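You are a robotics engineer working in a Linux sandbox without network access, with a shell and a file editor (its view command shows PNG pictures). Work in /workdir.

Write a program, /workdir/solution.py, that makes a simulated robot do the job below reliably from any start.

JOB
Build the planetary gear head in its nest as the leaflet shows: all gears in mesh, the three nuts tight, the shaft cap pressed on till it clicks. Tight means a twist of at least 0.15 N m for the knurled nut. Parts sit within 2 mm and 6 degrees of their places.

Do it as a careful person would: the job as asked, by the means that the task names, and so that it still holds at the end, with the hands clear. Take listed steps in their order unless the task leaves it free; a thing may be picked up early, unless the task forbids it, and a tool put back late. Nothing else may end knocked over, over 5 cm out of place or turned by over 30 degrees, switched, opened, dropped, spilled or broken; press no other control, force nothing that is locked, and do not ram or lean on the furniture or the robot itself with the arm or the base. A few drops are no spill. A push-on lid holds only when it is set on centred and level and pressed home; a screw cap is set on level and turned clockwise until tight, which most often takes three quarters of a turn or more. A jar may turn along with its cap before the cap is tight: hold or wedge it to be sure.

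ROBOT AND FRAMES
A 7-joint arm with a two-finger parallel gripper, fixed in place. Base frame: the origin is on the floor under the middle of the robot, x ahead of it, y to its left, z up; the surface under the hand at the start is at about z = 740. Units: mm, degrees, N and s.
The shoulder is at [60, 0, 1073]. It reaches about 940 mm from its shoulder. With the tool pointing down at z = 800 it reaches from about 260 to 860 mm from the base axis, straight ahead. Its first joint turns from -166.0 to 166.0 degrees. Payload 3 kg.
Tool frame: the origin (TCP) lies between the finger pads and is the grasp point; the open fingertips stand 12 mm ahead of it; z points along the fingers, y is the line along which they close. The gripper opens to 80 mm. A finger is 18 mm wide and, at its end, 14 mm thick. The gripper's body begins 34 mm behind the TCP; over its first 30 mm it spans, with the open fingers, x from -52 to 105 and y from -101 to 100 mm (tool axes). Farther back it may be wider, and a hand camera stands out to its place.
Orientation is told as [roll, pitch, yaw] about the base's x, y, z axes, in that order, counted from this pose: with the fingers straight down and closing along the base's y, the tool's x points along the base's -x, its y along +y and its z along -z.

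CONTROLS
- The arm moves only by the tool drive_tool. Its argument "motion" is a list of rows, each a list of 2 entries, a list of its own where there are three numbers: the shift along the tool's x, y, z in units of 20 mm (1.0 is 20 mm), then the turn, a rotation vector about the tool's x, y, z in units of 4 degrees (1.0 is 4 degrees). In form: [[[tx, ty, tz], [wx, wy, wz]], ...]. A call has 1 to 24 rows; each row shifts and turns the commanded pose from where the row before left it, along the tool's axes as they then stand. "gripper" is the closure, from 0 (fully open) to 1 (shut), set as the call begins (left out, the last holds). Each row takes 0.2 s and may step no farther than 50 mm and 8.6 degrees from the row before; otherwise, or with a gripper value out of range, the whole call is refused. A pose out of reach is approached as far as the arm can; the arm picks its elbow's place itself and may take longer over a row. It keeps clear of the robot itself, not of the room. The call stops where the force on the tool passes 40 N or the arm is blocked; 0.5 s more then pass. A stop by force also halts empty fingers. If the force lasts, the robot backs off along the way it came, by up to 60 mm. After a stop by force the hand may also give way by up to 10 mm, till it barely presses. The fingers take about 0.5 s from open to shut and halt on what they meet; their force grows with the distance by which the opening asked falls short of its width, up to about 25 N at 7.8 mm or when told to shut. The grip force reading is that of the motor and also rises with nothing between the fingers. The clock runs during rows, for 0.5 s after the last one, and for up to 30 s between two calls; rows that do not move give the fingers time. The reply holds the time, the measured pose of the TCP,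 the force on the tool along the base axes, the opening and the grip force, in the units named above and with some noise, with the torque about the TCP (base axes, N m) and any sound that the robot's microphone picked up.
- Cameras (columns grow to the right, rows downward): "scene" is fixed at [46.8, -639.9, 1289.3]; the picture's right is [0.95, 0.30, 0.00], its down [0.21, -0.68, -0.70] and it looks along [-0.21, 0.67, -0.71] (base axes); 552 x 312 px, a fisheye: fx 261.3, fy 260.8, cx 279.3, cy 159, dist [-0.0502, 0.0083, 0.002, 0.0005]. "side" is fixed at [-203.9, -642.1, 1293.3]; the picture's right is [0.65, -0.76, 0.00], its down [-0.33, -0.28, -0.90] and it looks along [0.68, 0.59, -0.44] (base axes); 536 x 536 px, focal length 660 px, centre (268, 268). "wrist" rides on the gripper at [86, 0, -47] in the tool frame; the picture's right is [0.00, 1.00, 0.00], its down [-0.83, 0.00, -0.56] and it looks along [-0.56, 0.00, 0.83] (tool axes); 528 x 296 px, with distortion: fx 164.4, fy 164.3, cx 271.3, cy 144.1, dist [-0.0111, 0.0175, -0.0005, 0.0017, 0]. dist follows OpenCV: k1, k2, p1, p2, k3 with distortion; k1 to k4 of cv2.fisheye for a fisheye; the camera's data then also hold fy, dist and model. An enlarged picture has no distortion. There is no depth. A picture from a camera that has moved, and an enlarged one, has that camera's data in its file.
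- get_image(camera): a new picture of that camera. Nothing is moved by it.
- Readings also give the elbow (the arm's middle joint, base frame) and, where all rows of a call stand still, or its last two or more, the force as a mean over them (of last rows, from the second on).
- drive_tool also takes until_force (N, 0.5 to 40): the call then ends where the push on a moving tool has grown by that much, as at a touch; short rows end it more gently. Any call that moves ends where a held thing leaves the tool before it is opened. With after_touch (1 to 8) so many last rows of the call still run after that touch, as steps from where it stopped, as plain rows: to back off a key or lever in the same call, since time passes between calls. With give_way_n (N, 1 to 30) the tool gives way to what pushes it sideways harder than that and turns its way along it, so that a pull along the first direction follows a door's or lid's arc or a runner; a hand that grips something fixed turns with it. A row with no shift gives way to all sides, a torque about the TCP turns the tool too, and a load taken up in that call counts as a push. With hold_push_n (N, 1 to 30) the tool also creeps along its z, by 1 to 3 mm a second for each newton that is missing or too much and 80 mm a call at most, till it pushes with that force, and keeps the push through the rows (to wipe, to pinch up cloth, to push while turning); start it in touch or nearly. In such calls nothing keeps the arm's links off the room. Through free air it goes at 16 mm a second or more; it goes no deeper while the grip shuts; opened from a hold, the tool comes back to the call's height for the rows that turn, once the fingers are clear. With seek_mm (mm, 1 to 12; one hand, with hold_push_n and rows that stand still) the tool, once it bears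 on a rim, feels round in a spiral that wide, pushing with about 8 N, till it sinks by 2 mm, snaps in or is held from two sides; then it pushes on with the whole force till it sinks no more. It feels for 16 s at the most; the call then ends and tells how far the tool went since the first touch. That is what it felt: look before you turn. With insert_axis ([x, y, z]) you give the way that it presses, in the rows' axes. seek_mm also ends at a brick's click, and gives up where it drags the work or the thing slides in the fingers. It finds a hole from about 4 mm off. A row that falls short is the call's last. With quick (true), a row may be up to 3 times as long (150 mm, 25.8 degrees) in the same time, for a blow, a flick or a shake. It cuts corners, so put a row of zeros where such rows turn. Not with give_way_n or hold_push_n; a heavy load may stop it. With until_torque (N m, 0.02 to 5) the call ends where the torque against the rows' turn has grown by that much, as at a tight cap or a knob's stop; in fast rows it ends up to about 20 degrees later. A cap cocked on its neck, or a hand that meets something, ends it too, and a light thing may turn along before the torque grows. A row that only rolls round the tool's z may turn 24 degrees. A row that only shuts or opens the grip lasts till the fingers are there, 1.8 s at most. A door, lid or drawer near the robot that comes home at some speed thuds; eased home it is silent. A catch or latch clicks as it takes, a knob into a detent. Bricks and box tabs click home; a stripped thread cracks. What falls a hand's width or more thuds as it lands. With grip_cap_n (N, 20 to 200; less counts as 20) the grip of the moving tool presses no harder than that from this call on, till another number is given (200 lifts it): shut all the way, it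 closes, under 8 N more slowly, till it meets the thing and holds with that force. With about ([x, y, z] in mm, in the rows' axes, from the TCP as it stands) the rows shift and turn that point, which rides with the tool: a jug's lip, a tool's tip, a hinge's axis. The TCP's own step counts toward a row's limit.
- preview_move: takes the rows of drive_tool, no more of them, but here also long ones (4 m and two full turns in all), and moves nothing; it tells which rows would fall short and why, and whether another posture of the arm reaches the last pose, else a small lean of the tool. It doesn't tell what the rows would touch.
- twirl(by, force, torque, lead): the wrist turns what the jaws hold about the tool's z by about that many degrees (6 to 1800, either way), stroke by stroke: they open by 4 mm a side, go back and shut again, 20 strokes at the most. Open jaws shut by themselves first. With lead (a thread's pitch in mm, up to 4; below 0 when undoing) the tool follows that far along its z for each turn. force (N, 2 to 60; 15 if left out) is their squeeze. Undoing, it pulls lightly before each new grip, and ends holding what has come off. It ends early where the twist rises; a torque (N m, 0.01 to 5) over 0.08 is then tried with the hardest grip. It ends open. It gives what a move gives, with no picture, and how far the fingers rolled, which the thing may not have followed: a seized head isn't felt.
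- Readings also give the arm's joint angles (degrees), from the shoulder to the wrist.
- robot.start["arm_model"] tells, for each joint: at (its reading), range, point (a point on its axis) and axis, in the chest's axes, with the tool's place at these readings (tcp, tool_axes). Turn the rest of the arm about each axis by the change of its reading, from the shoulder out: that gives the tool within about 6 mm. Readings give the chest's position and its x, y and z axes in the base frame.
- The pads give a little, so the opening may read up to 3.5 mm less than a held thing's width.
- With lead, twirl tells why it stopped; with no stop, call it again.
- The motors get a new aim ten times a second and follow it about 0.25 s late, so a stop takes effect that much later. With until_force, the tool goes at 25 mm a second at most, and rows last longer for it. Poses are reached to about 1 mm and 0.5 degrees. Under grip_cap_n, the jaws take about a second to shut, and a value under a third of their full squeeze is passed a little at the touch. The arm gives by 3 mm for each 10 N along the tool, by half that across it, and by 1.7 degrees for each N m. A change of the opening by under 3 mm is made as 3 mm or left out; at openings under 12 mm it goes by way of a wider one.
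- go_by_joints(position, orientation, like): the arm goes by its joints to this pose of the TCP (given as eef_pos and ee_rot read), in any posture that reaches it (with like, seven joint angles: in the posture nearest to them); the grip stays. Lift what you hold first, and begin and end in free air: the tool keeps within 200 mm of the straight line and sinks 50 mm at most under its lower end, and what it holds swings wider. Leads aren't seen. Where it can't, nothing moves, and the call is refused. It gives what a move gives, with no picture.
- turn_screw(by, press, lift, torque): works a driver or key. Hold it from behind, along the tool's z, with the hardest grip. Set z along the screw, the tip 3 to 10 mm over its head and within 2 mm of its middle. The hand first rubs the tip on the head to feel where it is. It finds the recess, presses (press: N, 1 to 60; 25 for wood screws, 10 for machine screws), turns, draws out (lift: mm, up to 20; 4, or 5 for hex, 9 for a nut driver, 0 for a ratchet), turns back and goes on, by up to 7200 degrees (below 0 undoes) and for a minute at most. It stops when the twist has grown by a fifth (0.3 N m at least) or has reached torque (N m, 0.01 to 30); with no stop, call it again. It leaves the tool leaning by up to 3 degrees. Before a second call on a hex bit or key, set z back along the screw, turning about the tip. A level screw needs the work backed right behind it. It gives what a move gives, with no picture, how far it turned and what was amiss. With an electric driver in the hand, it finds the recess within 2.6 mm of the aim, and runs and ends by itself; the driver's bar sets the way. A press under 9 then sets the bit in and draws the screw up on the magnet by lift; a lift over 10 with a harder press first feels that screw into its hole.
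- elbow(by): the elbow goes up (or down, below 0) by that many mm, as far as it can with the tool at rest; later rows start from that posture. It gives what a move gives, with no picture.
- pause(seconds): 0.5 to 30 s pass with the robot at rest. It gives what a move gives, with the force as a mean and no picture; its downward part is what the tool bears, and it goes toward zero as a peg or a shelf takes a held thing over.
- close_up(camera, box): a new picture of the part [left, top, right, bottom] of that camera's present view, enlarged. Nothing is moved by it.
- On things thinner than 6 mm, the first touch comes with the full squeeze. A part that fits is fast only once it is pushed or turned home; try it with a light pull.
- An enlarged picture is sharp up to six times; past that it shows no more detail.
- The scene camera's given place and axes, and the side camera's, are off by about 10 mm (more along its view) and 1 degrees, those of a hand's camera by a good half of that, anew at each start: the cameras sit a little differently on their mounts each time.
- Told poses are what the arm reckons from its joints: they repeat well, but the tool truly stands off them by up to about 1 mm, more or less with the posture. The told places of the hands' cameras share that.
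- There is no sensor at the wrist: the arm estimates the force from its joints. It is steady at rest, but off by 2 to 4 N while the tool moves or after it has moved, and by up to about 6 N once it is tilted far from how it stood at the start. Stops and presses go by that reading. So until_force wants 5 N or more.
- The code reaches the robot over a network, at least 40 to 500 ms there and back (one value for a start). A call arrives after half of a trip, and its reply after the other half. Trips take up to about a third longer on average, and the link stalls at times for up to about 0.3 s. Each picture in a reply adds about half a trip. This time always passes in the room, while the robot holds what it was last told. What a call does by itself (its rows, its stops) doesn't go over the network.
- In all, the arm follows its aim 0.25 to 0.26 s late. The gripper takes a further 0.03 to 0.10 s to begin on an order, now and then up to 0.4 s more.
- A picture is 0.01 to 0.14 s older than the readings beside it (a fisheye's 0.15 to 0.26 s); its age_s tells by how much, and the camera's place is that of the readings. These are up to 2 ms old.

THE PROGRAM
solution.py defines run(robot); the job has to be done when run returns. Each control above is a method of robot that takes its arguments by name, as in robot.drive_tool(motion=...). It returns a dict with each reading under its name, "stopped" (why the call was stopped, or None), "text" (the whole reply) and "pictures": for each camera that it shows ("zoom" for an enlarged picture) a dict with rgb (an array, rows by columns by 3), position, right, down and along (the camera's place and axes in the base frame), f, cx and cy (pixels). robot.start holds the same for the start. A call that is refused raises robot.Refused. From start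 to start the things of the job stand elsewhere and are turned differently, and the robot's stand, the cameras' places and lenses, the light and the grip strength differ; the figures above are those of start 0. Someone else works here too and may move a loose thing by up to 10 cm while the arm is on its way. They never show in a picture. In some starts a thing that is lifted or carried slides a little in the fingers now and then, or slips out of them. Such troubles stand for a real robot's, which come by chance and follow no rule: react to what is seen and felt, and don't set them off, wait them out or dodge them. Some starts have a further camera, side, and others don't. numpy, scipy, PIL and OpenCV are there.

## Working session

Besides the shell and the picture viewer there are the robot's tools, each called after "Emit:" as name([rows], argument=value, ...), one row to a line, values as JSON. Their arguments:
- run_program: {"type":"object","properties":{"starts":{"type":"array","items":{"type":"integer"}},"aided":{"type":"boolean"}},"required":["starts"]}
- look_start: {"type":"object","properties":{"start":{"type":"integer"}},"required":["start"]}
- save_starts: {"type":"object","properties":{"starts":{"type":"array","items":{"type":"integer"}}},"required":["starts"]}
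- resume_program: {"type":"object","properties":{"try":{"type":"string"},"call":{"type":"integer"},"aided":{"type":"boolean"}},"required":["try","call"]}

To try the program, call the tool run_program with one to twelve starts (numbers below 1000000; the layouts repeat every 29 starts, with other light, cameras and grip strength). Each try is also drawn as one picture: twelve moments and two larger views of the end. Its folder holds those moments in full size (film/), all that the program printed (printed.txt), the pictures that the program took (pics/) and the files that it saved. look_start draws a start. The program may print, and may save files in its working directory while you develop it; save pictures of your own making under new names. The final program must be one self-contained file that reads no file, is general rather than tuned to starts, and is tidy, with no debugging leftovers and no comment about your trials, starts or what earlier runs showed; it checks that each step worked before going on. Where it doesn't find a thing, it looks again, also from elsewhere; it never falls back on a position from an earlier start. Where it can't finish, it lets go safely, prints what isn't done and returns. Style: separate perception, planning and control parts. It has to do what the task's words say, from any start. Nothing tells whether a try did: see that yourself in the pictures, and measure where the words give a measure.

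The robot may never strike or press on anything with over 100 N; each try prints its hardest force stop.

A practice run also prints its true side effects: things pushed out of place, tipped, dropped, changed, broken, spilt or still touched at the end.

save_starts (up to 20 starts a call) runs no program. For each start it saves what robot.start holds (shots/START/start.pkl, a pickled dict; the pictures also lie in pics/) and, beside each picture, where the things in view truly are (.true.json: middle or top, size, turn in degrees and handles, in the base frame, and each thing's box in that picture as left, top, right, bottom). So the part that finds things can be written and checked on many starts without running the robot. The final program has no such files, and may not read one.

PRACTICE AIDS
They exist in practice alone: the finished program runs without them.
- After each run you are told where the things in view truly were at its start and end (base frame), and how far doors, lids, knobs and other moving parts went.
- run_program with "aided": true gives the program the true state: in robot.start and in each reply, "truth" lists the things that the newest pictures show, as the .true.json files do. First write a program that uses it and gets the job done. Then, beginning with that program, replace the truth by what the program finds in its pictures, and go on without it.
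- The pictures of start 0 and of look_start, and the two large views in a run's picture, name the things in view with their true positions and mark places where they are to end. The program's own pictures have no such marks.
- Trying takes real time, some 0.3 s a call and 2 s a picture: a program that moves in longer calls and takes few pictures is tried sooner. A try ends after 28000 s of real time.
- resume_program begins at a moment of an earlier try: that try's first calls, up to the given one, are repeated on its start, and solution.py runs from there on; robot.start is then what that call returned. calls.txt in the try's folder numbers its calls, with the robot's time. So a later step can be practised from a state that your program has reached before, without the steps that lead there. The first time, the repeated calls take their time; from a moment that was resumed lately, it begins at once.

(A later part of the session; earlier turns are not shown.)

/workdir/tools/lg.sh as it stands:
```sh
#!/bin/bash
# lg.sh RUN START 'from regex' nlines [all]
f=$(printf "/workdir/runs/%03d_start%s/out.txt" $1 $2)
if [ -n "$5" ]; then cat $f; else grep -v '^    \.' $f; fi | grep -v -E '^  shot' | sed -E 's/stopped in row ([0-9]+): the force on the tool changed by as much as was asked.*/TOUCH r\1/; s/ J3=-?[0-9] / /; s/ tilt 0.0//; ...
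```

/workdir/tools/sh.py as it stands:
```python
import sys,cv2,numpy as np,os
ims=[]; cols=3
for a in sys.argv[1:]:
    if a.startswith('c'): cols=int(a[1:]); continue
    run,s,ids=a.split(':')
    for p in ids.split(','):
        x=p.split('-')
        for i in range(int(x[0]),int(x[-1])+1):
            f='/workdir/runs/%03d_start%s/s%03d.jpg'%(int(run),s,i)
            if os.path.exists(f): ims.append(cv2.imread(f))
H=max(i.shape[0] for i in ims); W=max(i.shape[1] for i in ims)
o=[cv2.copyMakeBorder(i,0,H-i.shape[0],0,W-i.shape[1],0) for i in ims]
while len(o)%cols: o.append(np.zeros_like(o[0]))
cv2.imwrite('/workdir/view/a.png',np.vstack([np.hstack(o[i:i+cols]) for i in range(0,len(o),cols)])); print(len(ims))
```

```bash
cd /workdir; cat exp/n1.py exp/which.py exp/trace.py; python3 tools/sh.py 31:17:87,88,89 31:21:112,113 2>&1 | tail -3
```

```text
TORQUE=True
_run2=run
def run(robot):
    _ctx['start']=which_start(robot); log('START',_ctx['start']); _run2(robot)
GEARS=(17,21)
_inst2=Builder.install
def _install2(s,step):
    if _ctx['start'] in GEARS:
        if step.shape is NUT: return
    elif step.shape not in (OUTPUT_FLANGE,TALL_RING,SHORT_RING,INPUT_FLANGE,NUT): return
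    _ctx['step']=step
    return _inst2(s,step)
Builder.install=_install2
def _roll(arm,angle,step=23.9,still=0,**o):
    n=int(np.ceil(abs(angle)/step)); g=arm.goal
    poses=([g] if 'gripper' in o else [])+[g@upright([0,0,0],angle*k/n) for k in range(1,n+1)]
    poses+=poses[-1:]*still
    rows=arm.rows_for(poses); end=arm.goal
    arm.read(arm.robot.drive_tool(motion=rows,**o))
    if arm.stopped: end=end@upright([0,0,0],yaw_of(inverse(end)@arm.tool))
    if 'hold_push_n' in o: end=shifted(end,((arm.tool[:3,3]-end[:3,3])@end[:3,2]+0.3*max(arm.force[2],0))*end[:3,2])
    arm.goal=end
    return bool(arm.stopped)
def _height(s,seat):
    v=s.camera.framing(Thing(NUT,raised(seat,3)).hull(8))
    f=search(NUT,[seat],v,np.arange(-2,9,0.2)[:,None]*UP,0.3)[0][1]
    f=refine(NUT,f,[v],[0.3,0.3,1,1.5,1.5,0]); e=inverse(seat)@f
    log('  NUT',e[:3,3],'tilt %.1f score %.2f'%(tilt_of(e),agreement(NUT,f,[v])),'tips %.1f'%(s.arm.tool[2,3]-12-s.bench.base[2,3]),'off',(s.arm.tool[:2,3]-seat[:2,3])); return e[2,3]
def _screw(s,seat):
    arm=s.arm; arm.load=None; variant=(_ctx['step'].place+_ctx['start'])%3; log('  VARIANT',variant)
    push=(5,5,9)[variant]; OPEN=1-28/80
    if variant!=2: _roll(arm,-185-arm.joints[6],hold_push_n=push)
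    for k in range(12):
        o=dict(hold_push_n=push) if variant!=1 or k<2 else {}
        if k: o['gripper']=1.0
        stop=_roll(arm,100-arm.joints[6],until_torque=0.12,**o)
        arm.drive([arm.goal],gripper=OPEN)
        h=_height(s,seat)
        z=seat[2,3]+12+max(10.8,h+8)
        arm.drive([raised(arm.goal,z-arm.tool[2,3])])
        if stop and h<1.2: break
        _roll(arm,-190-arm.joints[6])
    for k in range(2):
        if arm.joints[6]>20: _roll(arm,-100)
        _roll(arm,(40,60)[k],step=(4,8)[k],still=3,gripper=1.0,until_torque=0.5)
        arm.read(arm.robot.pause(seconds=0.5))
        arm.drive([arm.goal],gripper=OPEN); _height(s,seat)
Builder.screw_on=_screw
_ins=Builder.insert
def _insert(s,step,seat):
    if step.shape is not BEARING or step.height<50: return _ins(s,step,seat)
    arm,load=s.arm,s.arm.load
    arm.travel(raised(load.tool_for(seat),step.entry+10)); s.handler.look_at_load(); target=load.tool_for(seat)
    arm.settle(raised(target,step.entry+2.5),load.grasp[:3,3])
    arm.feel(20,7.0)
    if _ctx['start']==21:
        for f in (8,11,14,17,17):
            arm.press(f,[arm.goal]*12)
            if load.at(arm.tool).position[2]-seat[2,3]<7: break
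        s.handler.look_at_load()
    else:
        arm.open_to(40); arm.read(arm.robot.pause(seconds=1))
        fit_seated(BEARING,seat,s.camera.framing(Thing(BEARING,raised(seat,8)).hull(16)),24,[])
Builder.insert=_insert
_STARTS={0: [529.5, -5.7, 1018.7], 1: [171.5, 331.9, 1097.9], 2: [539.8, -126.9, 1070.2], 3: [371.4, 130.8, 1062.8], 4: [500.0, -66.8, 1073.3], 5: [498.5, -12.3, 1028.8], 6: [402.1, 271.2, 1023.7], 7: [340.5, -250.6, 1081.8], 8: [202.4, 361.1, 1097.1], 9: [217.2, 427.3, 994.5], 10: [17.1, 476.4, 1046.6], 11: [257.1, 452.6, 994.6], 12: [391.8, 168.1, 1069.7], 13: [401.8, -149.4, 1079.6], 14: [74.7, 398.4, 992.3], 15: [166.6, 343.5, 1051.2], 16: [382.4, 75.3, 1062.5], 17: [362.6, -266.9, 997.4], 18: [276.6, 419.4, 1027.8], 19: [398.7, 276.4, 1023.1], 20: [402.8, -51.9, 1014.2], 21: [336.8, -348.9, 1087.3], 22: [405.4, 267.1, 1041.3], 23: [386.6, -43.1, 1079.0], 24: [-16.4, 436.8, 1019.0], 25: [434.3, 65.0, 1074.4], 26: [355.2, 433.3, 1049.8], 27: [444.3, 59.8, 1092.4], 28: [265.0, 479.2, 1043.5], 29: [428.2, -120.4, 1062.8], 30: [36.4, 427.6, 995.0], 31: [404.5, -79.4, 1060.8]}
def which_start(robot): return min(_STARTS,key=lambda s:np.linalg.norm(np.array(_STARTS[s])-robot.start['eef_pos']))
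import sys as _sys, functools as _ft
_G=globals(); _ctx={}; _rec=[]
def _d(x):
    if isinstance(x,Thing): return x.shape.name+' '+describe(x.frame)
    if isinstance(x,Shape): return x.name
    if isinstance(x,Step): return '%s/%d'%(x.shape.name,x.place)
    if isinstance(x,Grip): return 'grip%s lean %d gap %d'%(tuple(round(float(p),1) for p in x.place),x.lean,x.gap)
    if isinstance(x,np.ndarray) and x.shape==(4,4): return describe(x)
    if isinstance(x,(tuple,list)): return '('+', '.join(_d(y) for y in x[:4])+')' if len(x)<5 else '[%d]'%len(x)
    if isinstance(x,(float,np.floating)): return '%.2f'%x
    if isinstance(x,View): return 'view'
    if callable(x): return 'fn'
    return str(x)[:60]
def _wrap(owner,name,pre=False,post=None):
    fn=owner[name] if isinstance(owner,dict) else getattr(owner,name)
    @_ft.wraps(fn)
    def w(*a,**k):
        args=a if isinstance(owner,dict) else a[1:]
        if pre: log('>',name,*[_d(x) for x in args])
        try: r=fn(*a,**k)
        except Trouble as e:
            if pre: log('!',name,e)
            raise
        if post: post(r,*a)
        return r
    if isinstance(owner,dict): owner[name]=w
    else: setattr(owner,name,w)
def _pack(v): return (cv2.imencode('.png',v.rgb)[1].tobytes(),dict(position=v.told[:3,3],right=v.told[:3,0],down=v.told[:3,1],along=v.told[:3,2],f=v.focal[0],fy=v.focal[1],cx=v.centre[0]+.5,cy=v.centre[1]+.5,dist=v.lens),v.tool,v.opening,_ctx['camera'].mount.copy())
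def _keep(tag,views,*extra):
    b=_ctx['bench']; T=lambda L:[(t.shape.name,t.frame) for t in L]
    with open('rec.pkl','ab') as f: pickle.dump((tag,_shots[0],[_pack(v) for v in views],extra,dict(table=b.table,nest=b.nest,fixed=T(b.fixed),loose=T(b.loose),wanted=[s.name for s in b.wanted],blocks=[(k.normals,k.offsets) for k in b.blocks],mat=_ctx['scout'].mat)),f)
def _rel(f): return describe(inverse(_ctx['bench'].base)@f)
def _p_identify(r,v,mat,b,patch):
    who=_sys._getframe(2).f_code.co_name; log('  identify',who,patch.mean(0)[:2],'->',_d(r))
    if who!='scan' or r is None or _ctx.get('late'): shot('id '+who,v,[(r.shape,r.frame)] if r else [])
    _keep('identify',[v],patch,r and (r.shape.name,r.frame))
def _p_measure(r,t,vs,bl): log('  measure',_d(r[0]),'moved',(r[0][:3,3]-t.position),'score %.2f'%r[1]); shot('measure',vs[-1],[(t.shape,r[0])],bl); _keep('measure',vs,t.shape.name,t.frame)
def _p_held(r,sh,f,v):
    g0,g1=inverse(v.tool)@f,inverse(v.tool)@r[0]; log('  held',sh.name,g1[:3,3],'change',g1[:3,3]-g0[:3,3],rotation_vector(g1[:3,:3]@g0[:3,:3].T),'score %.2f'%r[1],'phase %.1f'%tooth_phase(v,r[0]) if sh.period==24 else ''); shot('held',v,[(sh,r[0])]); _keep('held',[v],sh.name,f)
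def _p_seated(r,sh,seat,v,hi,bl): log('  seated',sh.name,describe(inverse(seat)@r[0]),'score %.2f'%r[1]); shot('seated',v,[(sh,r[0])],bl); _keep('seated',[v],sh.name,seat,hi)
def _p_pins(r,p,n,v,bl): log('  pins',n,_rel(r)); _keep('pins',[v],p,n)
def _p_cal(r,vs,n,m): log('  cal',r[0],describe(r[1]),['%.2f'%agreement(NEST,r[1],[v]) for v in vs],[(inverse(r[1])@refine(NEST,r[1],[v],[1,1,1,0,0,1]))[:3,3].round(1).tolist() for v in vs]); _keep('cal',vs,n)
def _p_refine(r,sh,f,vs,*a):
    if _sys._getframe(2).f_code.co_name=='fit_gripped':
        g0,g1=inverse(vs[0].tool)@f,inverse(vs[0].tool)@r; log('  shut',g1[:3,3],'change',g1[:3,3]-g0[:3,3],rotation_vector(g1[:3,:3]@g0[:3,:3].T),'score %.2f'%agreement(sh,r,vs),'phase %.1f'%tooth_phase(vs[0],r) if sh.period==24 else ''); shot('shut',vs[0],[(sh,r)]); _keep('shut',vs,sh.name,f)
_wrap(_G,'identify',post=_p_identify); _wrap(_G,'measure',post=_p_measure); _wrap(_G,'fit_held',post=_p_held); _wrap(_G,'fit_seated',post=_p_seated); _wrap(_G,'fit_pins',post=_p_pins); _wrap(_G,'calibrate',post=_p_cal); _wrap(_G,'refine',post=_p_refine)
_wrap(_G,'new_patches',post=lambda r,v,*a:(log('  patches',len(r)),shot('scan',v),_keep('scan',[v])))
_wrap(_G,'find_leaflet',post=lambda r,v,m,n:log('  leaflet',r and (describe(inverse(n)@r[0]),r[1])))
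_wrap(_G,'vanished',post=lambda r,*a:r and log('  vanished',_d(r)))
_wrap(Handler,'plan_grip',post=lambda r,s,t,seats:log('  plan',_d(r),'heading %.0f'%heading_of(r[0].tool_for(t))))
for _n in ('pick','set_down'): _wrap(Handler,_n,pre=True)
for _n in ('survey','touch_nest','look_closely'): _wrap(Scout,_n,pre=True)
for _n in ('insert','recover','screw_on'): _wrap(Builder,_n,pre=True)
_wrap(Builder,'press_home',pre=True,post=lambda r,*a:log('  pressed',r))
def _p_low(r,a,*x):
    if _ctx['bench'].nest is not None: log('     tips %.1f'%(a.tool[2,3]-12-_ctx['bench'].base[2,3]),'load '+_rel(a.load.at(a.tool).frame) if a.load else '')
_wrap(Arm,'feel',post=_p_low); _wrap(Arm,'press',post=_p_low)
_inst=Builder.install
def _install(s,step):
    _ctx['late']=True; log('==== STEP',_d(step),'call',s.arm.robot.n,'real %.0f'%(time.time()-_t0))
    if STEPS.index(step)>=STOP_AT: raise Trouble('stop')
    return _inst(s,step)
Builder.install=_install
_si=Scout.__init__
def _sinit(s,arm,camera,bench): _si(s,arm,camera,bench); _ctx.update(scout=s,camera=camera,bench=bench)
Scout.__init__=_sinit
_print=print
def print(*a): log('PRINT',*a)
STOP_AT=99; _run=run; _t0=time.time()
def run(robot):
    try: _run(Spy(robot))
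    except Exception: log(traceback.format_exc())
    log('END real %.0f cpu %.0f'%(time.time()-_t0,time.process_time()))
5
```

View /workdir/view/a.png

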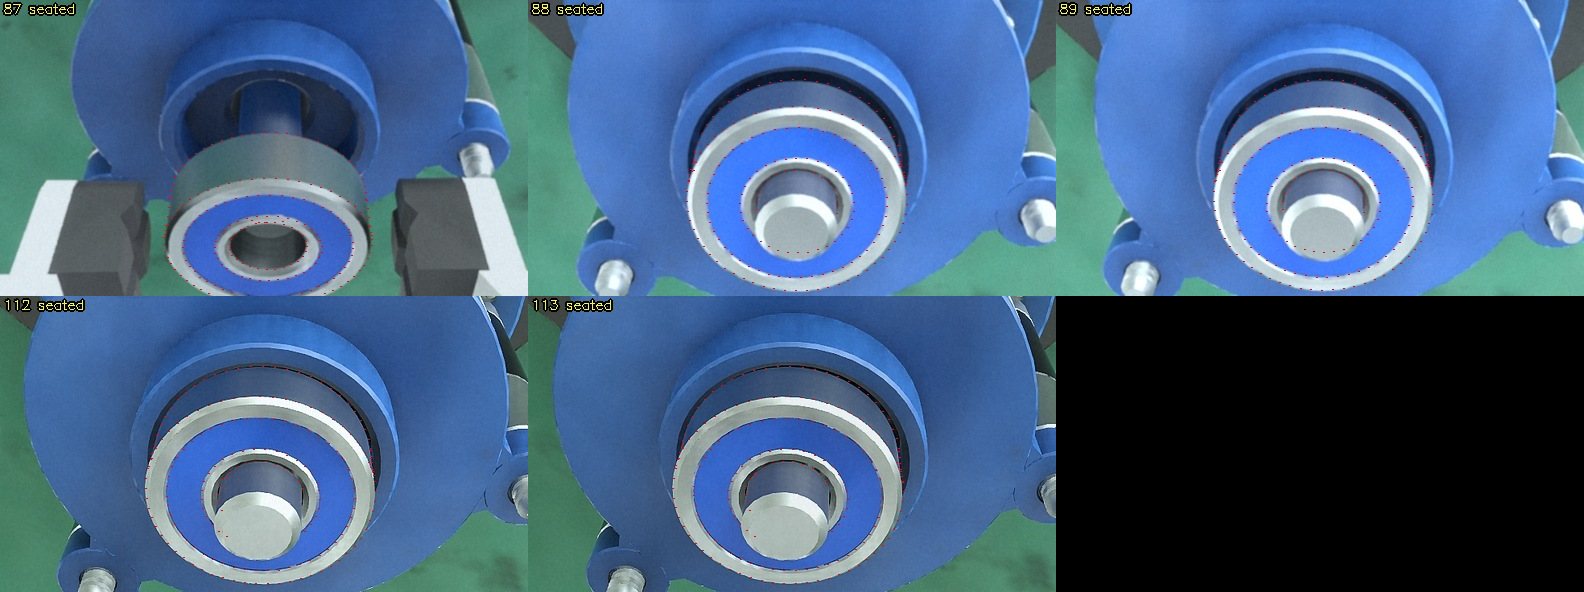

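```bash
cd /workdir; ls start0/pics view | head -80; ls runs | tail -30
```

```text
start0/pics:
000_scene.json
000_scene.png
000_side.json
000_side.png
000_wrist.json
000_wrist.png

view:
a.png
b.png
c.png
wrists0.png
wrists1.png
025_start2
025_start21
025_start27
025_start4
025_start7
025_start8
025_start9
026_start0
027_start0
028_start0
028_start21
028_start7
029_start0
029_start13
029_start17
029_start2
029_start21
029_start4
030_start17
030_start21
030_start4
030_start7
031_start0
031_start1
031_start17
031_start21
031_start3
031_start5
031_start6
031_start9
```

```bash
cd /workdir; for s in 17 21; do tools/lg.sh 31 $s 'STEP bearing' 45 | grep -A22 -m1 -E '^> insert|held bearing' | cut -c1-150; echo; done; grep -n 'STEP bearing' runs/030_start4/out.txt; tools/lg.sh 31 21 'STEP bearing/0 call 626' 70 | tail -30
```

```text
> insert bearing/0 [460.65 50.04 785.50] yaw -30.0
  held bearing [-1.42 -0.51 15.17] change [ 0.06 -0.25  0.13] [ 0.03 -0.01  0.  ] score 0.58 
   #125 drive n4 until=7 t231 [459.5 49.0 806.4] [0.0 -0.1 60.3] F[0 1 1] w30.4 g40 J7=-58 Tz=-0.05 TOUCH r4
     tips 19.9 load [0.01 -0.03 16.73] yaw -29.9 tilt 0.1
   #126 drive n1 gripp=0.5 t232 [459.6 49.0 806.4] [0.0 -0.1 60.3] F[1 1 1] w40.3 g0 J7=-58 Tz=-0.05 
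> press_home bearing/0 [460.65 50.04 785.50] yaw -30.0 (15, 28)
   #130 drive n1 gripp=0.812 t238 [459.1 48.4 863.8] [0.0 -0.1 60.3] F[0 -2 0] w15.3 g0 J3=-10 J7=-54 Tz=-0.19 
   #132 drive n10 until=6 t242 [459.2 48.1 812.8] [0.0 -0.1 60.3] F[0 -1 1] w15.3 g0 J7=-58 Tz=-0.07 TOUCH r6
     tips 26.3 
   #133 drive n12 hold_=15 t245 [459.8 48.4 810.7] [-0.1 -0.3 60.3] F[-3 -1 14] w15.3 g0 J7=-58 Tz=-0.12 
     tips 24.2 
   #134 drive n12 hold_=28 t248 [459.9 48.3 807.3] [-0.1 -0.2 60.3] F[-7 -1 26] w15.6 g0 J7=-58 Tz=-0.08 
     tips 20.8 
   #135 drive n5 hold_=3 t250 [459.5 48.5 807.4] [0.0 -0.1 60.3] F[-1 0 5] w15.3 g0 J7=-58 Tz=-0.11 
     tips 20.9 
  pressed True
   #139 drive n1 gripp=0 t256 [472.8 71.6 881.2] [0.1 0.0 60.3] F[-1 -1 -1] w80.1 g0 J7=-50 Tz=-0.12 
  seated bearing [0.16 0.17 0.86] yaw -0.0 tilt 0.2 score 0.80
==== STEP output carrier/0 call 140 real 378
  plan (grip(300.0, -2.0) lean 0 gap 10, True) heading 42
   #141 drive n1 gripp=0.188 t258 [472.8 71.6 881.2] [0.1 0.0 60.3] F[-1 -1 -1] w65.0 g0 J7=-50 Tz=-0.11 
> look_closely output carrier [638.51 92.08 740.50] yaw 101.9 41.89
  identify look_closely [644.44  96.69] -> output carrier [638.86 92.08 740.50] yaw 101.8

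> insert bearing/0 [560.27 0.47 785.50] yaw -14.9
  held bearing [-1.71  0.48 15.1 ] change [0.12 0.33 0.22] [ 0.03  0.   -0.  ] score 0.61 
   #190 drive n4 until=7 t382 [560.1 -1.3 805.5] [-0.4 0.0 59.6] F[0 -1 4] w31.1 g25 J7=-64 Tz=0.09 
     tips 19.0 load [0.37 -0.10 15.90] yaw -15.3 tilt 0.3
   #191 drive n1 gripp=0.5 t383 [559.8 -1.1 804.4] [-0.4 0.0 59.6] F[1 -1 3] w40.1 g0 J7=-64 Tz=-0.05 
> press_home bearing/0 [560.27 0.47 785.50] yaw -14.9 (15, 28)
   #195 drive n1 gripp=0.812 t388 [558.9 -1.0 863.0] [-0.4 0.1 59.6] F[1 0 0] w15.1 g0 J7=-62 Tz=0.10 
   #199 drive n10 until=6 t397 [559.0 -1.2 812.5] [-0.4 0.1 59.6] F[2 -2 1] w15.1 g0 J7=-64 Tz=0.12 TOUCH r6
     tips 26.0 
   #200 drive n12 hold_=15 t400 [559.3 -1.1 810.6] [-0.5 0.0 59.6] F[-4 -2 14] w15.5 g0 J7=-64 Tz=0.17 
     tips 24.1 
   #201 drive n12 hold_=28 t403 [559.7 -1.0 807.5] [-0.2 -0.1 59.6] F[-7 -1 27] w15.5 g1 J7=-65 Tz=0.08 
     tips 21.0 
   #202 drive n5 hold_=3 t405 [559.6 -0.9 807.6] [-0.4 0.0 59.6] F[1 -1 5] w15.5 g0 J7=-64 Tz=0.08 
     tips 21.1 
  pressed True
   #206 drive n1 gripp=0 t411 [572.7 22.2 881.0] [-0.4 0.0 59.6] F[1 -2 1] w79.7 g0 J7=-59 Tz=0.04 
  seated bearing [0.36 -0.09 0.88] yaw -0.0 tilt 0.3 score 0.84
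==== STEP output carrier/0 call 207 real 527
  plan (grip(252.0, 2.0) lean 14 gap 10, False) heading 7
   #208 drive n1 gripp=0.188 t413 [572.7 22.2 881.0] [-0.4 0.0 59.6] F[1 -2 1] w64.8 g0 J7=-59 Tz=0.04 
> look_closely output carrier [777.65 407.27 740.50] yaw 114.6 6.64
  identify look_closely [803.23 408.43] -> output carrier [777.05 407.28 740.50] yaw 114.6

162:==== STEP bearing/0 call 135 real 309
1001:==== STEP bearing/0 call 684 real 5528
> press_home bearing/0 [560.27 0.47 843.50] yaw -29.9 (12)
   #674 drive n1 gripp=0.812 t1205 [560.2 0.5 893.2] [0.0 0.0 45.1] F[4 0 1] w14.9 g0 J7=-44 Tz=-0.04 
   #676 drive n21 until=6 t1210 [560.3 0.4 871.2] [0.0 -0.1 45.1] F[2 -1 1] w14.9 g0 J7=-44 Tz=0.13 TOUCH r18
     tips 84.7 
   #677 drive n12 hold_=12 t1213 [560.5 0.4 871.0] [-0.3 -0.3 45.2] F[-1 0 12] w15.1 g0 J7=-44 Tz=0.05 
     tips 84.5 
   #678 drive n5 hold_=3 t1215 [560.6 0.3 871.1] [-0.1 -0.1 45.1] F[1 -1 4] w15.1 g0 J7=-44 Tz=0.04 
     tips 84.6 
  pressed False
   #682 drive n1 gripp=0 t1220 [577.6 17.9 899.8] [0.0 -0.1 45.1] F[0 -1 0] w79.6 g0 J7=-42 Tz=0.01 
  seated bearing [0.80 -0.12 6.29] yaw -0.0 tilt 0.6 score 0.91
PRINT the bearing is not seen in its seat; trying again
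> recover bearing the bearing is not seen in its seat
> survey fn [577.6  17.9 899.8] (320.00)
  patches 0
  patches 0
  patches 0
  patches 0
  patches 0
  patches 0
   #707 elbow n0 by=200 t1271 [374.6 509.8 986.6] [0.2 19.8 -170.9] F[2 -2 -1] w79.6 g0 J3=41 J7=-102 Tz=0.03 out of reach, approached as far as the arm can: row 1
  patches 0
   #711 elbow n0 by=200 t1278 [695.3 329.7 986.6] [-0.1 20.1 159.0] F[2 -1 -1] w79.6 g0 J3=14 J7=-110 Tz=0.20 out of reach, approached as far as the arm can: row 1
  patches 0
  patches 0
  patches 0
> survey fn None
  patches 0
  patches 0
  patches 0
```

```bash
cd /workdir; cat exp/harness.py; cat tools/build.py; cat src/30_camera.py; ls runs/031_start21 | head -30
```

```text
import pickle, base64, zlib, time, traceback, json
np.set_printoptions(precision=2,suppress=True,linewidth=200)
STATE=None; CALL0=0; TORQUE=False
_out=None
def log(*a):
    global _out
    if _out is None: _out=open('out.txt','w')
    _out.write(' '.join(str(x) for x in a)+'\n'); _out.flush()
def describe(f): return '[%.2f %.2f %.2f] yaw %.1f tilt %.1f'%(*f[:3,3],yaw_of(f),tilt_of(f))
class Spy:
    def __init__(s,robot): s._r=robot; s.n=CALL0; s.start=robot.start; s.Refused=robot.Refused
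    def __getattr__(s,name):
        fn=getattr(s._r,name)
        def call(**kw):
            r=fn(**kw); s.n+=1; s.last=r
            if 'eef_pos' in r:
                k={a:b for a,b in kw.items() if a!='motion'}
                extra=[l for l in r['text'].split('\n') if l.split(':')[0] not in ('t','eef_pos','ee_rot','force','mean force','wrist_torque','grip_width','grip_force','joint angles','elbow','chest position','chest axes','stops so far') and not l.startswith('joints allow')]
                extra=[l.replace('the force on the tool changed by as much as was asked; the call ended there','TOUCH')[:230] for l in extra]
                log(('   #' if k or extra else '    .')+('%d %s n%d %s t%.0f %s %s F%s w%.1f g%.0f J3=%.0f J7=%.0f '%(s.n,name[:5],len(kw.get('motion',[])),' '.join('%s=%.3g'%(a[:5],b) if np.isscalar(b) else a for a,b in k.items()),r['t'],r['eef_pos'],r['ee_rot'],[round(x) for x in r.get('mean force',r['force'])],r['grip_width'],r['grip_force'],r['joint angles'][2],r['joint angles'][6])).replace(',','')+('Tz=%.2f '%r['wrist_torque'][2] if TORQUE else '')+' | '.join(extra))
            return r
        return call
def overlay(view,items,sc=1.0,blockers=()):
    im=cv2.resize(view.rgb,None,fx=sc,fy=sc,interpolation=cv2.INTER_CUBIC)
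    for shape,frame in items:
        p,t=outline(shape,frame,view,blockers)
        for q in (view.project(transform(frame,p)) if len(p) else []):
            q=((q+0.5)*sc-0.5).round().astype(int)
            if 0<=q[0]<im.shape[1]-1 and 0<=q[1]<im.shape[0]-1: im[q[1]:q[1]+1,q[0]:q[0]+2]=(255,0,0)
    return im
_shots=[0]
def shot(name,view,items=(),blockers=()):
    im=overlay(view,items,1.0,blockers); _shots[0]+=1; text='%d %s'%(_shots[0],name)
    cv2.putText(im,text,(3,13),0,0.45,(0,0,0),3); cv2.putText(im,text,(3,13),0,0.45,(255,255,0),1)
    cv2.imwrite('s%03d.jpg'%_shots[0],im[...,::-1],[1,93]); log('  shot',text)
import sys, glob, base64, pickle, zlib
src=''.join(open(f).read() for f in sorted(glob.glob('/workdir/src/*.py')))
args=sys.argv[1:]
if args:
    src+='\n\n'+open('/workdir/exp/harness.py').read()
    for a in args:
        if a.endswith('.pkl'): src+='\nSTATE=%r\n'%base64.b64encode(zlib.compress(open(a,'rb').read()))
        elif a.endswith('.py'): src+='\n\n'+open(a).read()
        else: src+='\n'+a+'\n'
open('/workdir/solution.py','w').write(src); compile(src,'solution.py','exec'); print('built',len(src.splitlines()),'lines')


class Camera:
    """Takes the pictures of the wrist camera."""
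    SHARPEST = 6.0

    def __init__(self, robot, arm):
        self.robot, self.arm = robot, arm
        self.mount = np.zeros(6)
        self.model = self.whole()
        self.on_tool = inverse(arm.tool) @ self.model.told

    def view_of(self, picture):
        return View(picture, self.arm.tool, self.arm.opening, self.mount)

    def whole(self):
        return self.view_of(self.robot.get_image(camera="wrist")["pictures"]["wrist"])

    def part(self, box):
        reply = self.robot.close_up(camera="wrist", box=[float(side) for side in box])
        return self.view_of(reply["pictures"]["zoom"])

    def framing(self, points):
        """An enlarged picture that just holds the points."""
        self.model.told = self.arm.tool @ self.on_tool
        self.model.set_mount(self.mount)
        size = np.array(self.model.rgb.shape[1::-1], float)
        pixels = np.clip(self.model.project(points), 0, size)
        low, high = pixels.min(0), pixels.max(0)
        half = size / 2 * np.clip(((high - low) / size).max(), 1 / self.SHARPEST, 0.9)
        middle = np.clip((low + high) / 2, half, size - half)
        return self.part([*(middle - half), *(middle + half)])
calls.txt
film
film.png
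out.txt
pics
printed.txt
rec.pkl
s001.jpg
s002.jpg
s003.jpg
s004.jpg
s005.jpg
s006.jpg
s007.jpg
s008.jpg
s009.jpg
s010.jpg
s011.jpg
s012.jpg
s013.jpg
s014.jpg
s015.jpg
s016.jpg
s017.jpg
s018.jpg
s019.jpg
s020.jpg
s021.jpg
s022.jpg
s023.jpg
```

```bash
cd /workdir; ls exp tools pics old | head -100; tools/lg.sh 30 4 'STEP bearing/0 call 684' 45 | cut -c1-140
```

```text
exp:
d1.py
e1.py
e2.py
e3.py
e4.py
harness.py
n1.py
trace.py
which.py

old:
src_a

pics:

tools:
b1.py
base.py
build.py
bundle.py
c1.py
c2.py
cal0.py
cal_s0.npy
dev.py
ed.py
g1.py
g2.py
id1.py
id2.py
id3.py
id4.py
idd.py
k1.py
lg.sh
m2.py
m3.py
m4.py
m5.py
m6.py
m7.py
m8.py
m9.py
meas.py
mont.py
mount0.npy
nests.pkl
overview.py
p1.py
parts0.py
parts1.py
pix.py
pl.py
pl2.py
plate.py
reach.py
reid.py
sh.py
sheet.py
showlog.py
sm.sh
t1.py
truths.py
v1.py
==== STEP bearing/0 call 684 real 5528
  plan (grip(75.0, -2.0) lean 0 gap 10, True) heading 75
   #685 drive n1 gripp=0.475 t1846 [431.1 347.0 900.5] [-0.1 0.1 -14.8] F[-1 1 -2] w42.0 g0 J3=-21 J7=54 
> look_closely bearing [452.59 642.90 740.30] yaw -0.0 75.00
  identify look_closely [452.84 644.38] -> bearing [452.43 643.43 740.30] yaw -0.0
  plan (grip(75.0, -2.0) lean 0 gap 10, True) heading 75
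> pick bearing [452.43 643.43 740.30] yaw -0.0 view grip(75.0, -2.0) lean 0 gap 10
  measure [452.48 643.31 740.82] yaw 0.0 moved [ 0.04 -0.12  0.52] score 0.83
   #693 drive n3 until=8 t1862 [452.7 641.3 756.8] [0.2 0.0 74.8] F[0 1 -1] w42.0 g0 J7=-17 
     tips -29.5 
   #694 drive n1 gripp=1 t1863 [452.7 641.3 756.7] [0.1 0.0 74.8] F[0 0 -1] w30.6 g35 J7=-17 
  shut [-1.76  0.13 15.88] change [0.12 0.14 0.  ] [-0.  0.  0.] score 0.91 
> insert bearing/0 [395.99 396.32 843.30] yaw 29.9
  held bearing [-1.79 -0.26 15.93] change [-0.04 -0.39  0.05] [-0.01  0.22  0.  ] score 0.83 
   #702 drive n15 until=7 t1877 [396.4 395.0 879.1] [0.0 -0.3 104.5] F[-1 -1 1] w30.6 g35 J7=-54 TOUCH r8
     tips 92.8 load [0.54 0.27 88.88] yaw -15.2 tilt 0.1
   #703 drive n24 hold_=8 t1883 [396.6 395.6 878.0] [-0.2 -0.5 104.5] F[0 -2 8] w30.6 g35 J7=-54 
     tips 91.7 load [1.18 0.57 87.79] yaw -15.2 tilt 0.4
   #704 drive n11 until=7 t1884 [396.4 395.6 876.9] [0.0 -0.4 104.5] F[-1 0 2] w30.6 g35 J7=-54 TOUCH r5
     tips 90.6 load [0.97 0.72 86.69] yaw -15.2 tilt 0.2
   #705 drive n24 hold_=8 t1890 [396.4 394.7 875.7] [-0.2 -0.6 104.6] F[-2 0 8] w30.6 g35 J7=-54 
     tips 89.4 load [0.41 0.10 85.49] yaw -15.1 tilt 0.5
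   #706 drive n9 until=7 t1892 [396.7 395.5 875.9] [-0.5 -0.7 104.5] F[0 0 1] w30.6 g35 J7=-54 TOUCH r4
     tips 89.6 load [1.28 0.43 85.70] yaw -15.2 tilt 0.8
   #707 drive n24 hold_=8 t1897 [396.7 395.4 874.1] [-0.2 -0.3 104.5] F[0 0 8] w30.6 g35 J7=-54 
     tips 87.8 load [1.08 0.31 83.88] yaw -15.2 tilt 0.3
   #708 drive n8 until=7 t1899 [396.0 395.2 873.6] [-0.3 -0.5 104.5] F[0 0 1] w30.6 g35 J7=-54 TOUCH r5
     tips 87.3 load [0.49 0.70 83.39] yaw -15.2 tilt 0.5
  held bearing [-1.68 -0.32 15.64] change [ 0.11 -0.06 -0.28] [-0.02  2.12 -0.  ] score 0.83 
   #718 drive n15 until=7 t1915 [396.5 394.2 878.3] [0.0 -2.3 104.5] F[0 -1 0] w30.6 g35 J7=-57 TOUCH r8
     tips 92.0 load [0.31 -0.03 88.44] yaw -15.2 tilt 0.1
   #719 drive n24 hold_=8 t1921 [397.0 394.6 876.6] [-0.2 -2.5 104.5] F[-1 -1 7] w30.6 g35 J7=-57 
     tips 90.3 load [1.02 -0.08 86.75] yaw -15.2 tilt 0.3
   #720 drive n10 until=7 t1922 [397.0 394.8 876.5] [-0.4 -2.6 104.5] F[-1 -1 1] w30.6 g35 J7=-57 TOUCH r4
     tips 90.2 load [1.22 0.06 86.65] yaw -15.2 tilt 0.5
   #721 drive n24 hold_=8 t1928 [397.0 394.8 875.3] [-0.3 -2.4 104.4] F[-1 -1 7] w30.6 g35 J7=-56 
     tips 89.0 load [1.18 0.02 85.44] yaw -15.3 tilt 0.4
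   #722 drive n9 until=7 t1930 [397.3 394.8 875.3] [-0.5 -2.7 104.5] F[0 -1 2] w30.6 g35 J7=-56 TOUCH r4
     tips 89.0 load [1.47 -0.15 85.46] yaw -15.2 tilt 0.7
   #723 drive n24 hold_=8 t1935 [396.3 394.9 874.0] [-0.3 -2.5 104.5] F[0 0 7] w30.6 g35 J7=-56 
     tips 87.7 load [0.76 0.61 84.15] yaw -15.2 tilt 0.4
   #724 drive n8 until=7 t1937 [396.3 395.4 874.4] [-0.3 -2.6 104.5] F[-1 -1 2] w30.6 g35 J7=-56 TOUCH r4
     tips 88.1 load [1.13 0.99 84.55] yaw -15.2 tilt 0.5
! insert the bearing does not slide into its place
PRINT the bearing does not slide into its place; trying again
```

```bash
cd /workdir; cat tools/dev.py | head -70; sed -n 620,630p runs/031_start21/calls.txt | cut -c1-200; tail -3 runs/031_start21/calls.txt | cut -c1-200; head -5 runs/031_start21/calls.txt | cut -c1-200
```

```text
import glob, json, pickle, os, sys, time
src=''.join(open(f).read() for f in sorted(glob.glob('/workdir/src/*.py')))
open('/tmp/_all.py','w').write(src)
exec(compile(src,'/tmp/_all.py','exec'))
np.set_printoptions(precision=2,suppress=True,linewidth=170)
def old_view(e,mount=np.zeros(6)):
    return View(e[1],pose(e[2],e[3]),e[5] if len(e)>5 else 80,mount)
def overlay(view,items,sc=1.0,blockers=(),crop=None):
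    im=cv2.resize(view.rgb,None,fx=sc,fy=sc,interpolation=cv2.INTER_CUBIC)
    for shape,frame in items:
        p,t=outline(shape,frame,view,blockers)
        for q in view.project(transform(frame,p)):
            q=((q+0.5)*sc-0.5).round().astype(int)
            if 0<=q[0]<im.shape[1]-1 and 0<=q[1]<im.shape[0]-1: im[q[1]:q[1]+(2 if sc>1.4 else 1),q[0]:q[0]+(2 if sc>1.4 else 1)]=(255,0,0)
    return im
def label(im,text):
    im=np.ascontiguousarray(im); cv2.putText(im,text,(3,13),0,0.45,(0,0,0),3); cv2.putText(im,text,(3,13),0,0.45,(255,255,0),1); return im
def grid(ims,cols,out='/workdir/view/a.png'):
    H=max(i.shape[0] for i in ims); W=max(i.shape[1] for i in ims)
    o=[cv2.copyMakeBorder(i,0,H-i.shape[0],0,W-i.shape[1],0) for i in ims]
    while len(o)%cols: o.append(np.zeros_like(o[0]))
    cv2.imwrite(out,np.vstack([np.hstack(o[i:i+cols]) for i in range(0,len(o),cols)])[...,::-1])
def describe(f): return '[%.2f %.2f %.2f] yaw %.1f tilt %.1f'%(*f[:3,3],yaw_of(f),tilt_of(f))
def load(run,s):
    state,rec=pickle.load(open('/workdir/runs/%03d_start%d/rec.pkl'%(run,s),'rb'))
    mount=state['mount'] if state else np.zeros(6)
    return state,[(tag,View(dict(rgb=rgb,**p),tool,op,mount),extra) for tag,rgb,p,tool,op,extra in rec]

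SHAPES={s.name:s for s in list(globals().values()) if isinstance(s,Shape)}
class Rec: pass
def records(run,s=None,tags=None):
    d=glob.glob('/workdir/runs/%03d_start%s'%(run,'*' if s is None else s))[0]
    with open(d+'/rec.pkl','rb') as f:
        while True:
            try: tag,shot,views,extra,b=pickle.load(f)
            except EOFError: return
            if tags and tag not in tags: continue
            r=Rec(); r.tag,r.shot,r.extra,r.mat,r.dir=tag,shot,extra,b['mat'],d
            r.views=[View(dict(rgb=cv2.imdecode(np.frombuffer(v[0],np.uint8),1),**v[1]),v[2],v[3],v[4]) for v in views]; r.mount=views[0][4]
            T=lambda L:[Thing(SHAPES[n],f) for n,f in L]
            blocks=[]
            for n,o in b['blocks']:
                k=Block.__new__(Block); k.normals,k.offsets=n,o; blocks.append(k)
            r.bench=Bench(b['table'],b['nest'],blocks,T(b['fixed']),T(b['loose']),[SHAPES[n] for n in b['wanted']])
            yield r
def cropped(view,items,pts,sc=3,blockers=()):
    im=overlay(view,items,sc,blockers); q=view.project(pts)*sc
    lo=np.maximum(q.min(0),0).astype(int); hi=q.max(0).astype(int)
    return im[lo[1]:hi[1],lo[0]:hi[0]]
620 1116.3 s drive_tool
621 1117.7 s drive_tool
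622 1119.3 s drive_tool
623 1120.7 s drive_tool
624 1121.7 s drive_tool
625 1122.7 s drive_tool
626 1122.7 s close_up
627 1124.8 s drive_tool
628 1128.0 s drive_tool
629 1130.0 s drive_tool
630 1130.0 s close_up
1101 2050.3 s drive_tool
1102 2051.1 s drive_tool
1103 2052.0 s drive_tool
1 0.1 s get_image
2 2.5 s go_by_joints
3 3.6 s drive_tool
4 4.6 s drive_tool
5 4.7 s get_image
```

```bash
cd /workdir; cat src/20_view.py
```

```text
# ======================================================================================
# Perception: pictures, and the fitting of shapes to their edges
# ======================================================================================

FINGERTIP = 12.0
CAMERA_ON_TOOL = np.array([86.0, 0.0, -47.0])
CAMERA_AXES = np.array([[0, 1, 0], [-0.83, 0, -0.56], [-0.56, 0, 0.83]]).T


def hand_boxes(opening):
    """The hand as boxes in the tool frame: x, y and z ranges."""
    inner = opening / 2
    fingers = [((-9.5, 9.5), (inner, inner + 14), (-10, FINGERTIP)),
               ((-10.5, 10.5), (inner + 7, inner + 20), (-20, -8)),
               ((-11, 11), (inner + 10, inner + 27), (-34, -18))]
    mirrored = [(x, (-y[1], -y[0]), z) for x, y, z in fingers]
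    return fingers + mirrored + [((-19, 19), (-102, 102), (-50, -34)),
                                 ((-24, 24), (-104, 104), (-75, -50)),
                                 ((-32, 32), (-104, 104), (-130, -75)),
                                 ((-53, -24), (-22, 22), (-110, -56)),
                                 ((66, 108), (-17, 17), (-80, -34)),
                                 ((24, 90), (-8, 8), (-115, -62))]


class View:
    """A picture of the wrist camera. `mount` corrects the told camera: a shift and a turn."""

    def __init__(self, picture, tool, opening, mount):
        self.rgb = picture["rgb"]
        self.tool, self.opening = tool, opening
        self.focal = np.array([picture["f"], picture.get("fy", picture["f"])])
        self.centre = np.array([picture["cx"], picture["cy"]]) - 0.5
        self.lens = picture.get("dist")
        left, _, right = np.linalg.svd(np.array([picture[k] for k in ("right", "down", "along")]).T)
        self.told = pose(picture["position"], left @ right)
        self.tone = cv2.GaussianBlur(np.sqrt(self.rgb.astype(np.float32) * 255 + 1000), (0, 0), 0.8)
        self.set_mount(mount)

    def set_mount(self, mount):
        self.camera = self.told @ pose(mount[:3], rotation(mount[3:]))
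        self.eye = self.camera[:3, 3]

    @cached_property
    def tints(self):
        """For each pixel, on a log scale: red over green, blue over green, and green."""
        logs = np.log(cv2.GaussianBlur(self.rgb.astype(np.float32), (0, 0), 0.7) + 8)
        return np.dstack([logs[..., 0] - logs[..., 1], logs[..., 2] - logs[..., 1], logs[..., 1]])

    @cached_property
    def slopes(self):
        """For each pixel, how clearly an edge passes through it and how that edge runs."""
        along_x, along_y = (cv2.Sobel(self.tone, cv2.CV_32F, *order, scale=1 / 8) for order in ((1, 0), (0, 1)))
        xx, yy, xy = (along_x ** 2).sum(2), (along_y ** 2).sum(2), (along_x * along_y).sum(2)
        return np.dstack([xx - yy, 2 * xy]) / (xx + yy + 30.0)[..., None]

    def project(self, points):
        local = (points - self.eye) @ self.camera[:3, :3]
        flat = local[..., :2] / np.maximum(local[..., 2:], 1.0)
        return self.centre + self.focal * (flat if self.lens is None else flat * self.stretch(flat))

    def stretch(self, flat):
        square = np.minimum((flat ** 2).sum(-1, keepdims=True), 4.0)
        return 1 + self.lens[0] * square + self.lens[1] * square ** 2

    def ground(self, pixels, height):
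        """Where the rays through the pixels meet a level plane."""
        flat = seen = (pixels - self.centre) / self.focal
        for _ in range(0 if self.lens is None else 5):
            flat = seen / self.stretch(flat)
        rays = np.concatenate([flat, np.ones_like(flat[..., :1])], -1) @ self.camera[:3, :3].T
        return self.eye + rays * (height - self.eye[2]) / np.minimum(rays[..., 2:], -0.05)

    def pixels(self):
        height, width = self.rgb.shape[:2]
        return np.dstack(np.meshgrid(np.arange(width), np.arange(height))).astype(float)

    def scale_at(self, point):
        """Pixels per mm at that point."""
        return self.focal[0] / np.linalg.norm(point - self.eye)

    def contains(self, pixels, margin=1):
        height, width = self.rgb.shape[:2]
        return np.all((pixels >= margin) & (pixels <= np.array([width, height]) - 1 - margin), -1)

    def sample(self, image, pixels):
        grid = pixels.reshape(-1, pixels.shape[-2], 2).astype(np.float32)
        values = cv2.remap(image, grid, None, cv2.INTER_LINEAR, borderMode=cv2.BORDER_REPLICATE)
        return values.reshape(pixels.shape[:-1] + image.shape[2:])

    def behind_fingers(self, points, margin=0.6):
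        to_tool = inverse(self.tool)
        eye = transform(to_tool, self.eye)
        ray = transform(to_tool, points) - eye
        ray = np.where(np.abs(ray) < 1e-6, 1e-6, ray)
        hidden = np.zeros(points.shape[:-1], bool)
        for box in hand_boxes(self.opening)[:7]:
            low, high = np.array(box).T + [[-margin], [margin]]
            first, second = (low - eye) / ray, (high - eye) / ray
            enters, leaves = np.minimum(first, second).max(-1), np.maximum(first, second).min(-1)
            hidden |= (enters < leaves) & (enters < 1) & (leaves > 0)
        return hidden

    def shows(self, points):
        return self.contains(self.project(points)) & ~self.behind_fingers(points)


RAY_STEPS = np.concatenate([np.arange(0.4, 4, 0.4), np.arange(4, 20, 1.2), np.arange(20, 110, 3.0)])


def behind_solids(solids, points, eye, slack=0.35):
    """Which points the solids hide from the eye; all in the solids' frame."""
    rays = points[:, None] + unit(eye - points)[:, None] * RAY_STEPS[:, None]
    hidden = np.zeros(len(points), bool)
    for x, y, bottom, top, bore, radius in solids:
        out = np.hypot(rays[..., 0] - x, rays[..., 1] - y)
        inside = (rays[..., 2] > bottom + slack) & (rays[..., 2] < top - slack) & (out < radius - slack)
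        hidden |= (inside & (out > bore + slack if bore else True)).any(1)
    return hidden


def outline(shape, frame, view, blockers=()):
    """Points on the edges of the shape that the view can see, and the edges' directions there."""
    eye = transform(inverse(frame), view.eye)
    points, tangents = [], []
    for x, y, z, radius in shape.rims:
        count = int(np.clip(8 + 3.2 * radius, 14, 96))
        angles = (np.arange(count) + 0.5) * 360 / count
        points.append([x, y, z] + radius * direction(angles))
        tangents.append(direction(angles + 90))
    for x, y, bottom, top, radius in shape.shafts:
        towards = np.array([eye[0] - x, eye[1] - y])
        if np.linalg.norm(towards) > 1.3 * radius:
            spread = np.degrees(np.arccos(radius / np.linalg.norm(towards)))
            for side in (-1, 1):
                foot = [x, y, 0] + radius * direction(bearing_of(towards) + side * spread)
                heights = np.linspace(bottom, top, int(np.clip((top - bottom) / 1.2, 2, 16)))
                points.append(foot + heights[:, None] * UP)
                tangents.append(np.tile(UP, (len(heights), 1)))
    points, tangents = np.concatenate(points), np.concatenate(tangents)
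    world = transform(frame, points)
    keep = view.shows(world) & ~behind_solids(shape.solids, points, eye)
    for other in blockers:
        to_other = inverse(other.frame)
        keep &= ~behind_solids(other.shape.solids, transform(to_other, world), transform(to_other, view.eye))
    return points[keep], tangents[keep]


def edge_normals(view, frame, points, tangents):
    """Where the points lie in the picture, and the directions across their edges."""
    pixels = view.project(transform(frame, points))
    along = unit(view.project(transform(frame, points + 0.1 * tangents)) - pixels)
    return pixels, along[..., ::-1] * [1, -1]


def find_edges(view, pixels, normals, reach):
    """The offset along each normal of the best edge within reach, and that edge's strength."""
    steps = np.arange(-reach - 1.5, reach + 1.51, 0.5)
    profile = view.sample(view.tone, pixels[:, None] + steps[:, None] * normals[:, None])
    slope, steps = np.linalg.norm(profile[:, 2:] - profile[:, :-2], axis=-1), steps[1:-1]
    before, middle, after = slope[:, :-2], slope[:, 1:-1], slope[:, 2:]
    peaks = (middle >= before) & (middle > after)
    merit = np.sqrt(middle) * peaks * np.exp(-0.5 * (steps[1:-1] / reach) ** 2)
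    best = (np.arange(len(pixels)), merit.argmax(1))
    curve = np.minimum(before[best] - 2 * middle[best] + after[best], -1e-6)
    offset = steps[1:-1][best[1]] + 0.25 * (before[best] - after[best]) / curve
    found = merit[best] > 0
    return np.where(found, offset, 0), middle[best] * found


def edge_weight(strength):
    return np.clip((strength - 2.0) / 8.0, 0, 1)


def search(shape, guesses, view, shifts, blur_mm, blockers=()):
    """Tries every guessed pose at every shift. Gives (score, pose) for each guess, best first."""
    edges = cv2.GaussianBlur(view.slopes, (0, 0), max(0.6, blur_mm * view.scale_at(guesses[0][:3, 3])))
    results = []
    for guess in guesses:
        points, tangents = outline(shape, guess, view, blockers)
        if len(points) < 12:
            continue
        normals = edge_normals(view, guess, points, tangents)[1]
        wanted = np.stack([normals[:, 0] ** 2 - normals[:, 1] ** 2, 2 * normals.prod(1)], -1)
        pixels = view.project(transform(guess, points) + shifts[:, None])
        scores = ((view.sample(edges, pixels) * wanted).sum(-1) * view.contains(pixels)).mean(1)
        results.append((float(scores.max()), shifted(guess, shifts[scores.argmax()])))
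    return sorted(results, key=lambda result: -result[0])


def shift_grid(reach, step, first=(1, 0, 0), second=(0, 1, 0)):
    steps = np.arange(-round(reach / step), round(reach / step) + 1) * step
    a, b = (grid.ravel() for grid in np.meshgrid(steps, steps))
    keep = np.hypot(a, b) <= reach + step / 2
    return a[keep, None] * np.array(first, float) + b[keep, None] * np.array(second, float)


def match_edges(shape, frame, view, reach_mm, blockers=()):
    """Pairs the shape's visible edge points with edges of the picture."""
    points, tangents = outline(shape, frame, view, blockers)
    if not len(points):
        return points, np.zeros((0, 2)), np.zeros((0, 2)), np.zeros(0)
    pixels, normals = edge_normals(view, frame, points, tangents)
    offset, strength = find_edges(view, pixels, normals, max(1.2, reach_mm * view.scale_at(frame[:3, 3])))
    return points, pixels + offset[:, None] * normals, normals, edge_weight(strength)


def edge_errors(frame, view, match):
    points, targets, normals, _ = match
    return ((view.project(transform(frame, points)) - targets) * normals).sum(1)


def agreement(shape, frame, views, blockers=()):
    """The share of the shape's visible edge points that lie on an edge of the pictures."""
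    hits = []
    for view in views:
        match = match_edges(shape, frame, view, 0.3, blockers)
        allowed = max(0.8, 0.22 * view.scale_at(frame[:3, 3]))
        hits.append(match[3] * (np.abs(edge_errors(frame, view, match)) < allowed))
    hits = np.concatenate(hits)
    return float(hits.sum() / max(len(hits), 25))


def refine(shape, frame, views, freedom, axes=np.eye(3), blockers=(), reaches=(1.2, 0.7, 0.4, 0.3, 0.3)):
    """Moves a pose onto the edges in the views. `freedom` tells how far it is expected to be off:
    three shifts and three turns along `axes`, about the middle of the shape's top."""
    freedom = np.maximum(np.asarray(freedom, float), 1e-6)
    pivot = pose(transform(frame, [0, 0, shape.height]), axes)
    rest = inverse(pivot) @ frame

    def moved(change):
        return pivot @ pose(change[:3], rotation(change[3:])) @ rest

    change = np.zeros(6)
    for reach in reaches:
        matches = [match_edges(shape, moved(change), view, reach, blockers) for view in views]
        weight = np.concatenate([match[3] for match in matches])
        scale = np.concatenate([np.full(len(match[3]), view.scale_at(pivot[:3, 3]))
                                for view, match in zip(views, matches)])
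        spread = np.maximum(0.35 * reach, 0.4 / scale)

        def errors(change):
            frame = moved(change)
            return np.concatenate([edge_errors(frame, *pair) for pair in zip(views, matches)]) / scale

        now = errors(change)
        slopes = np.stack([(errors(change + 0.01 * step) - now) / 0.01 for step in np.eye(6)], 1)
        step = np.zeros(6)
        for _ in range(6):
            trust = weight / (1 + ((now + slopes @ step) / spread) ** 2) / 0.5 ** 2
            step = -np.linalg.solve(slopes.T * trust @ slopes + np.diag(freedom ** -2),
                                    slopes.T @ (trust * now) + change / freedom ** 2)
        change = change + step
    return moved(change)


def calibrate(views, nest, mount):
    """Finds the camera's true mount and the nest's place together, from views of the nest.
    The nest's height is taken as given."""
    def nest_at(values):
        return upright([values[6], values[7], nest[2, 3]], values[8])

    values = np.concatenate([mount, nest[:2, 3], [yaw_of(nest)]])
    spread = 3.0
    for round_ in range(5):
        matches = []
        for view in views:
            view.set_mount(values[:6])
            seen = nest_at(values)
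            if round_ < 2:
                seen = search(NEST, [seen], view, shift_grid(14 if round_ == 0 else 4, 1.0), 0.8)[0][1]
                seen = refine(NEST, seen, [view], [3, 3, 6, 1, 1, 2], reaches=(2.5, 2, 1.5, 1, 0.7))
            matches.append(match_edges(NEST, seen, view, 0.8 if round_ < 3 else 0.5))

        def errors(values):
            parts = [values[:3] / 20, values[3:6] / 2]
            for view, match in zip(views, matches):
                view.set_mount(values[:6])
                parts.append(edge_errors(nest_at(values), view, match) * match[3])
            return np.concatenate(parts)

        values = least_squares(errors, values, loss="soft_l1", f_scale=spread, max_nfev=12).x
        spread = max(0.3, spread / 3)
    for view in views:
        view.set_mount(values[:6])
    return values[:6], nest_at(values)
```

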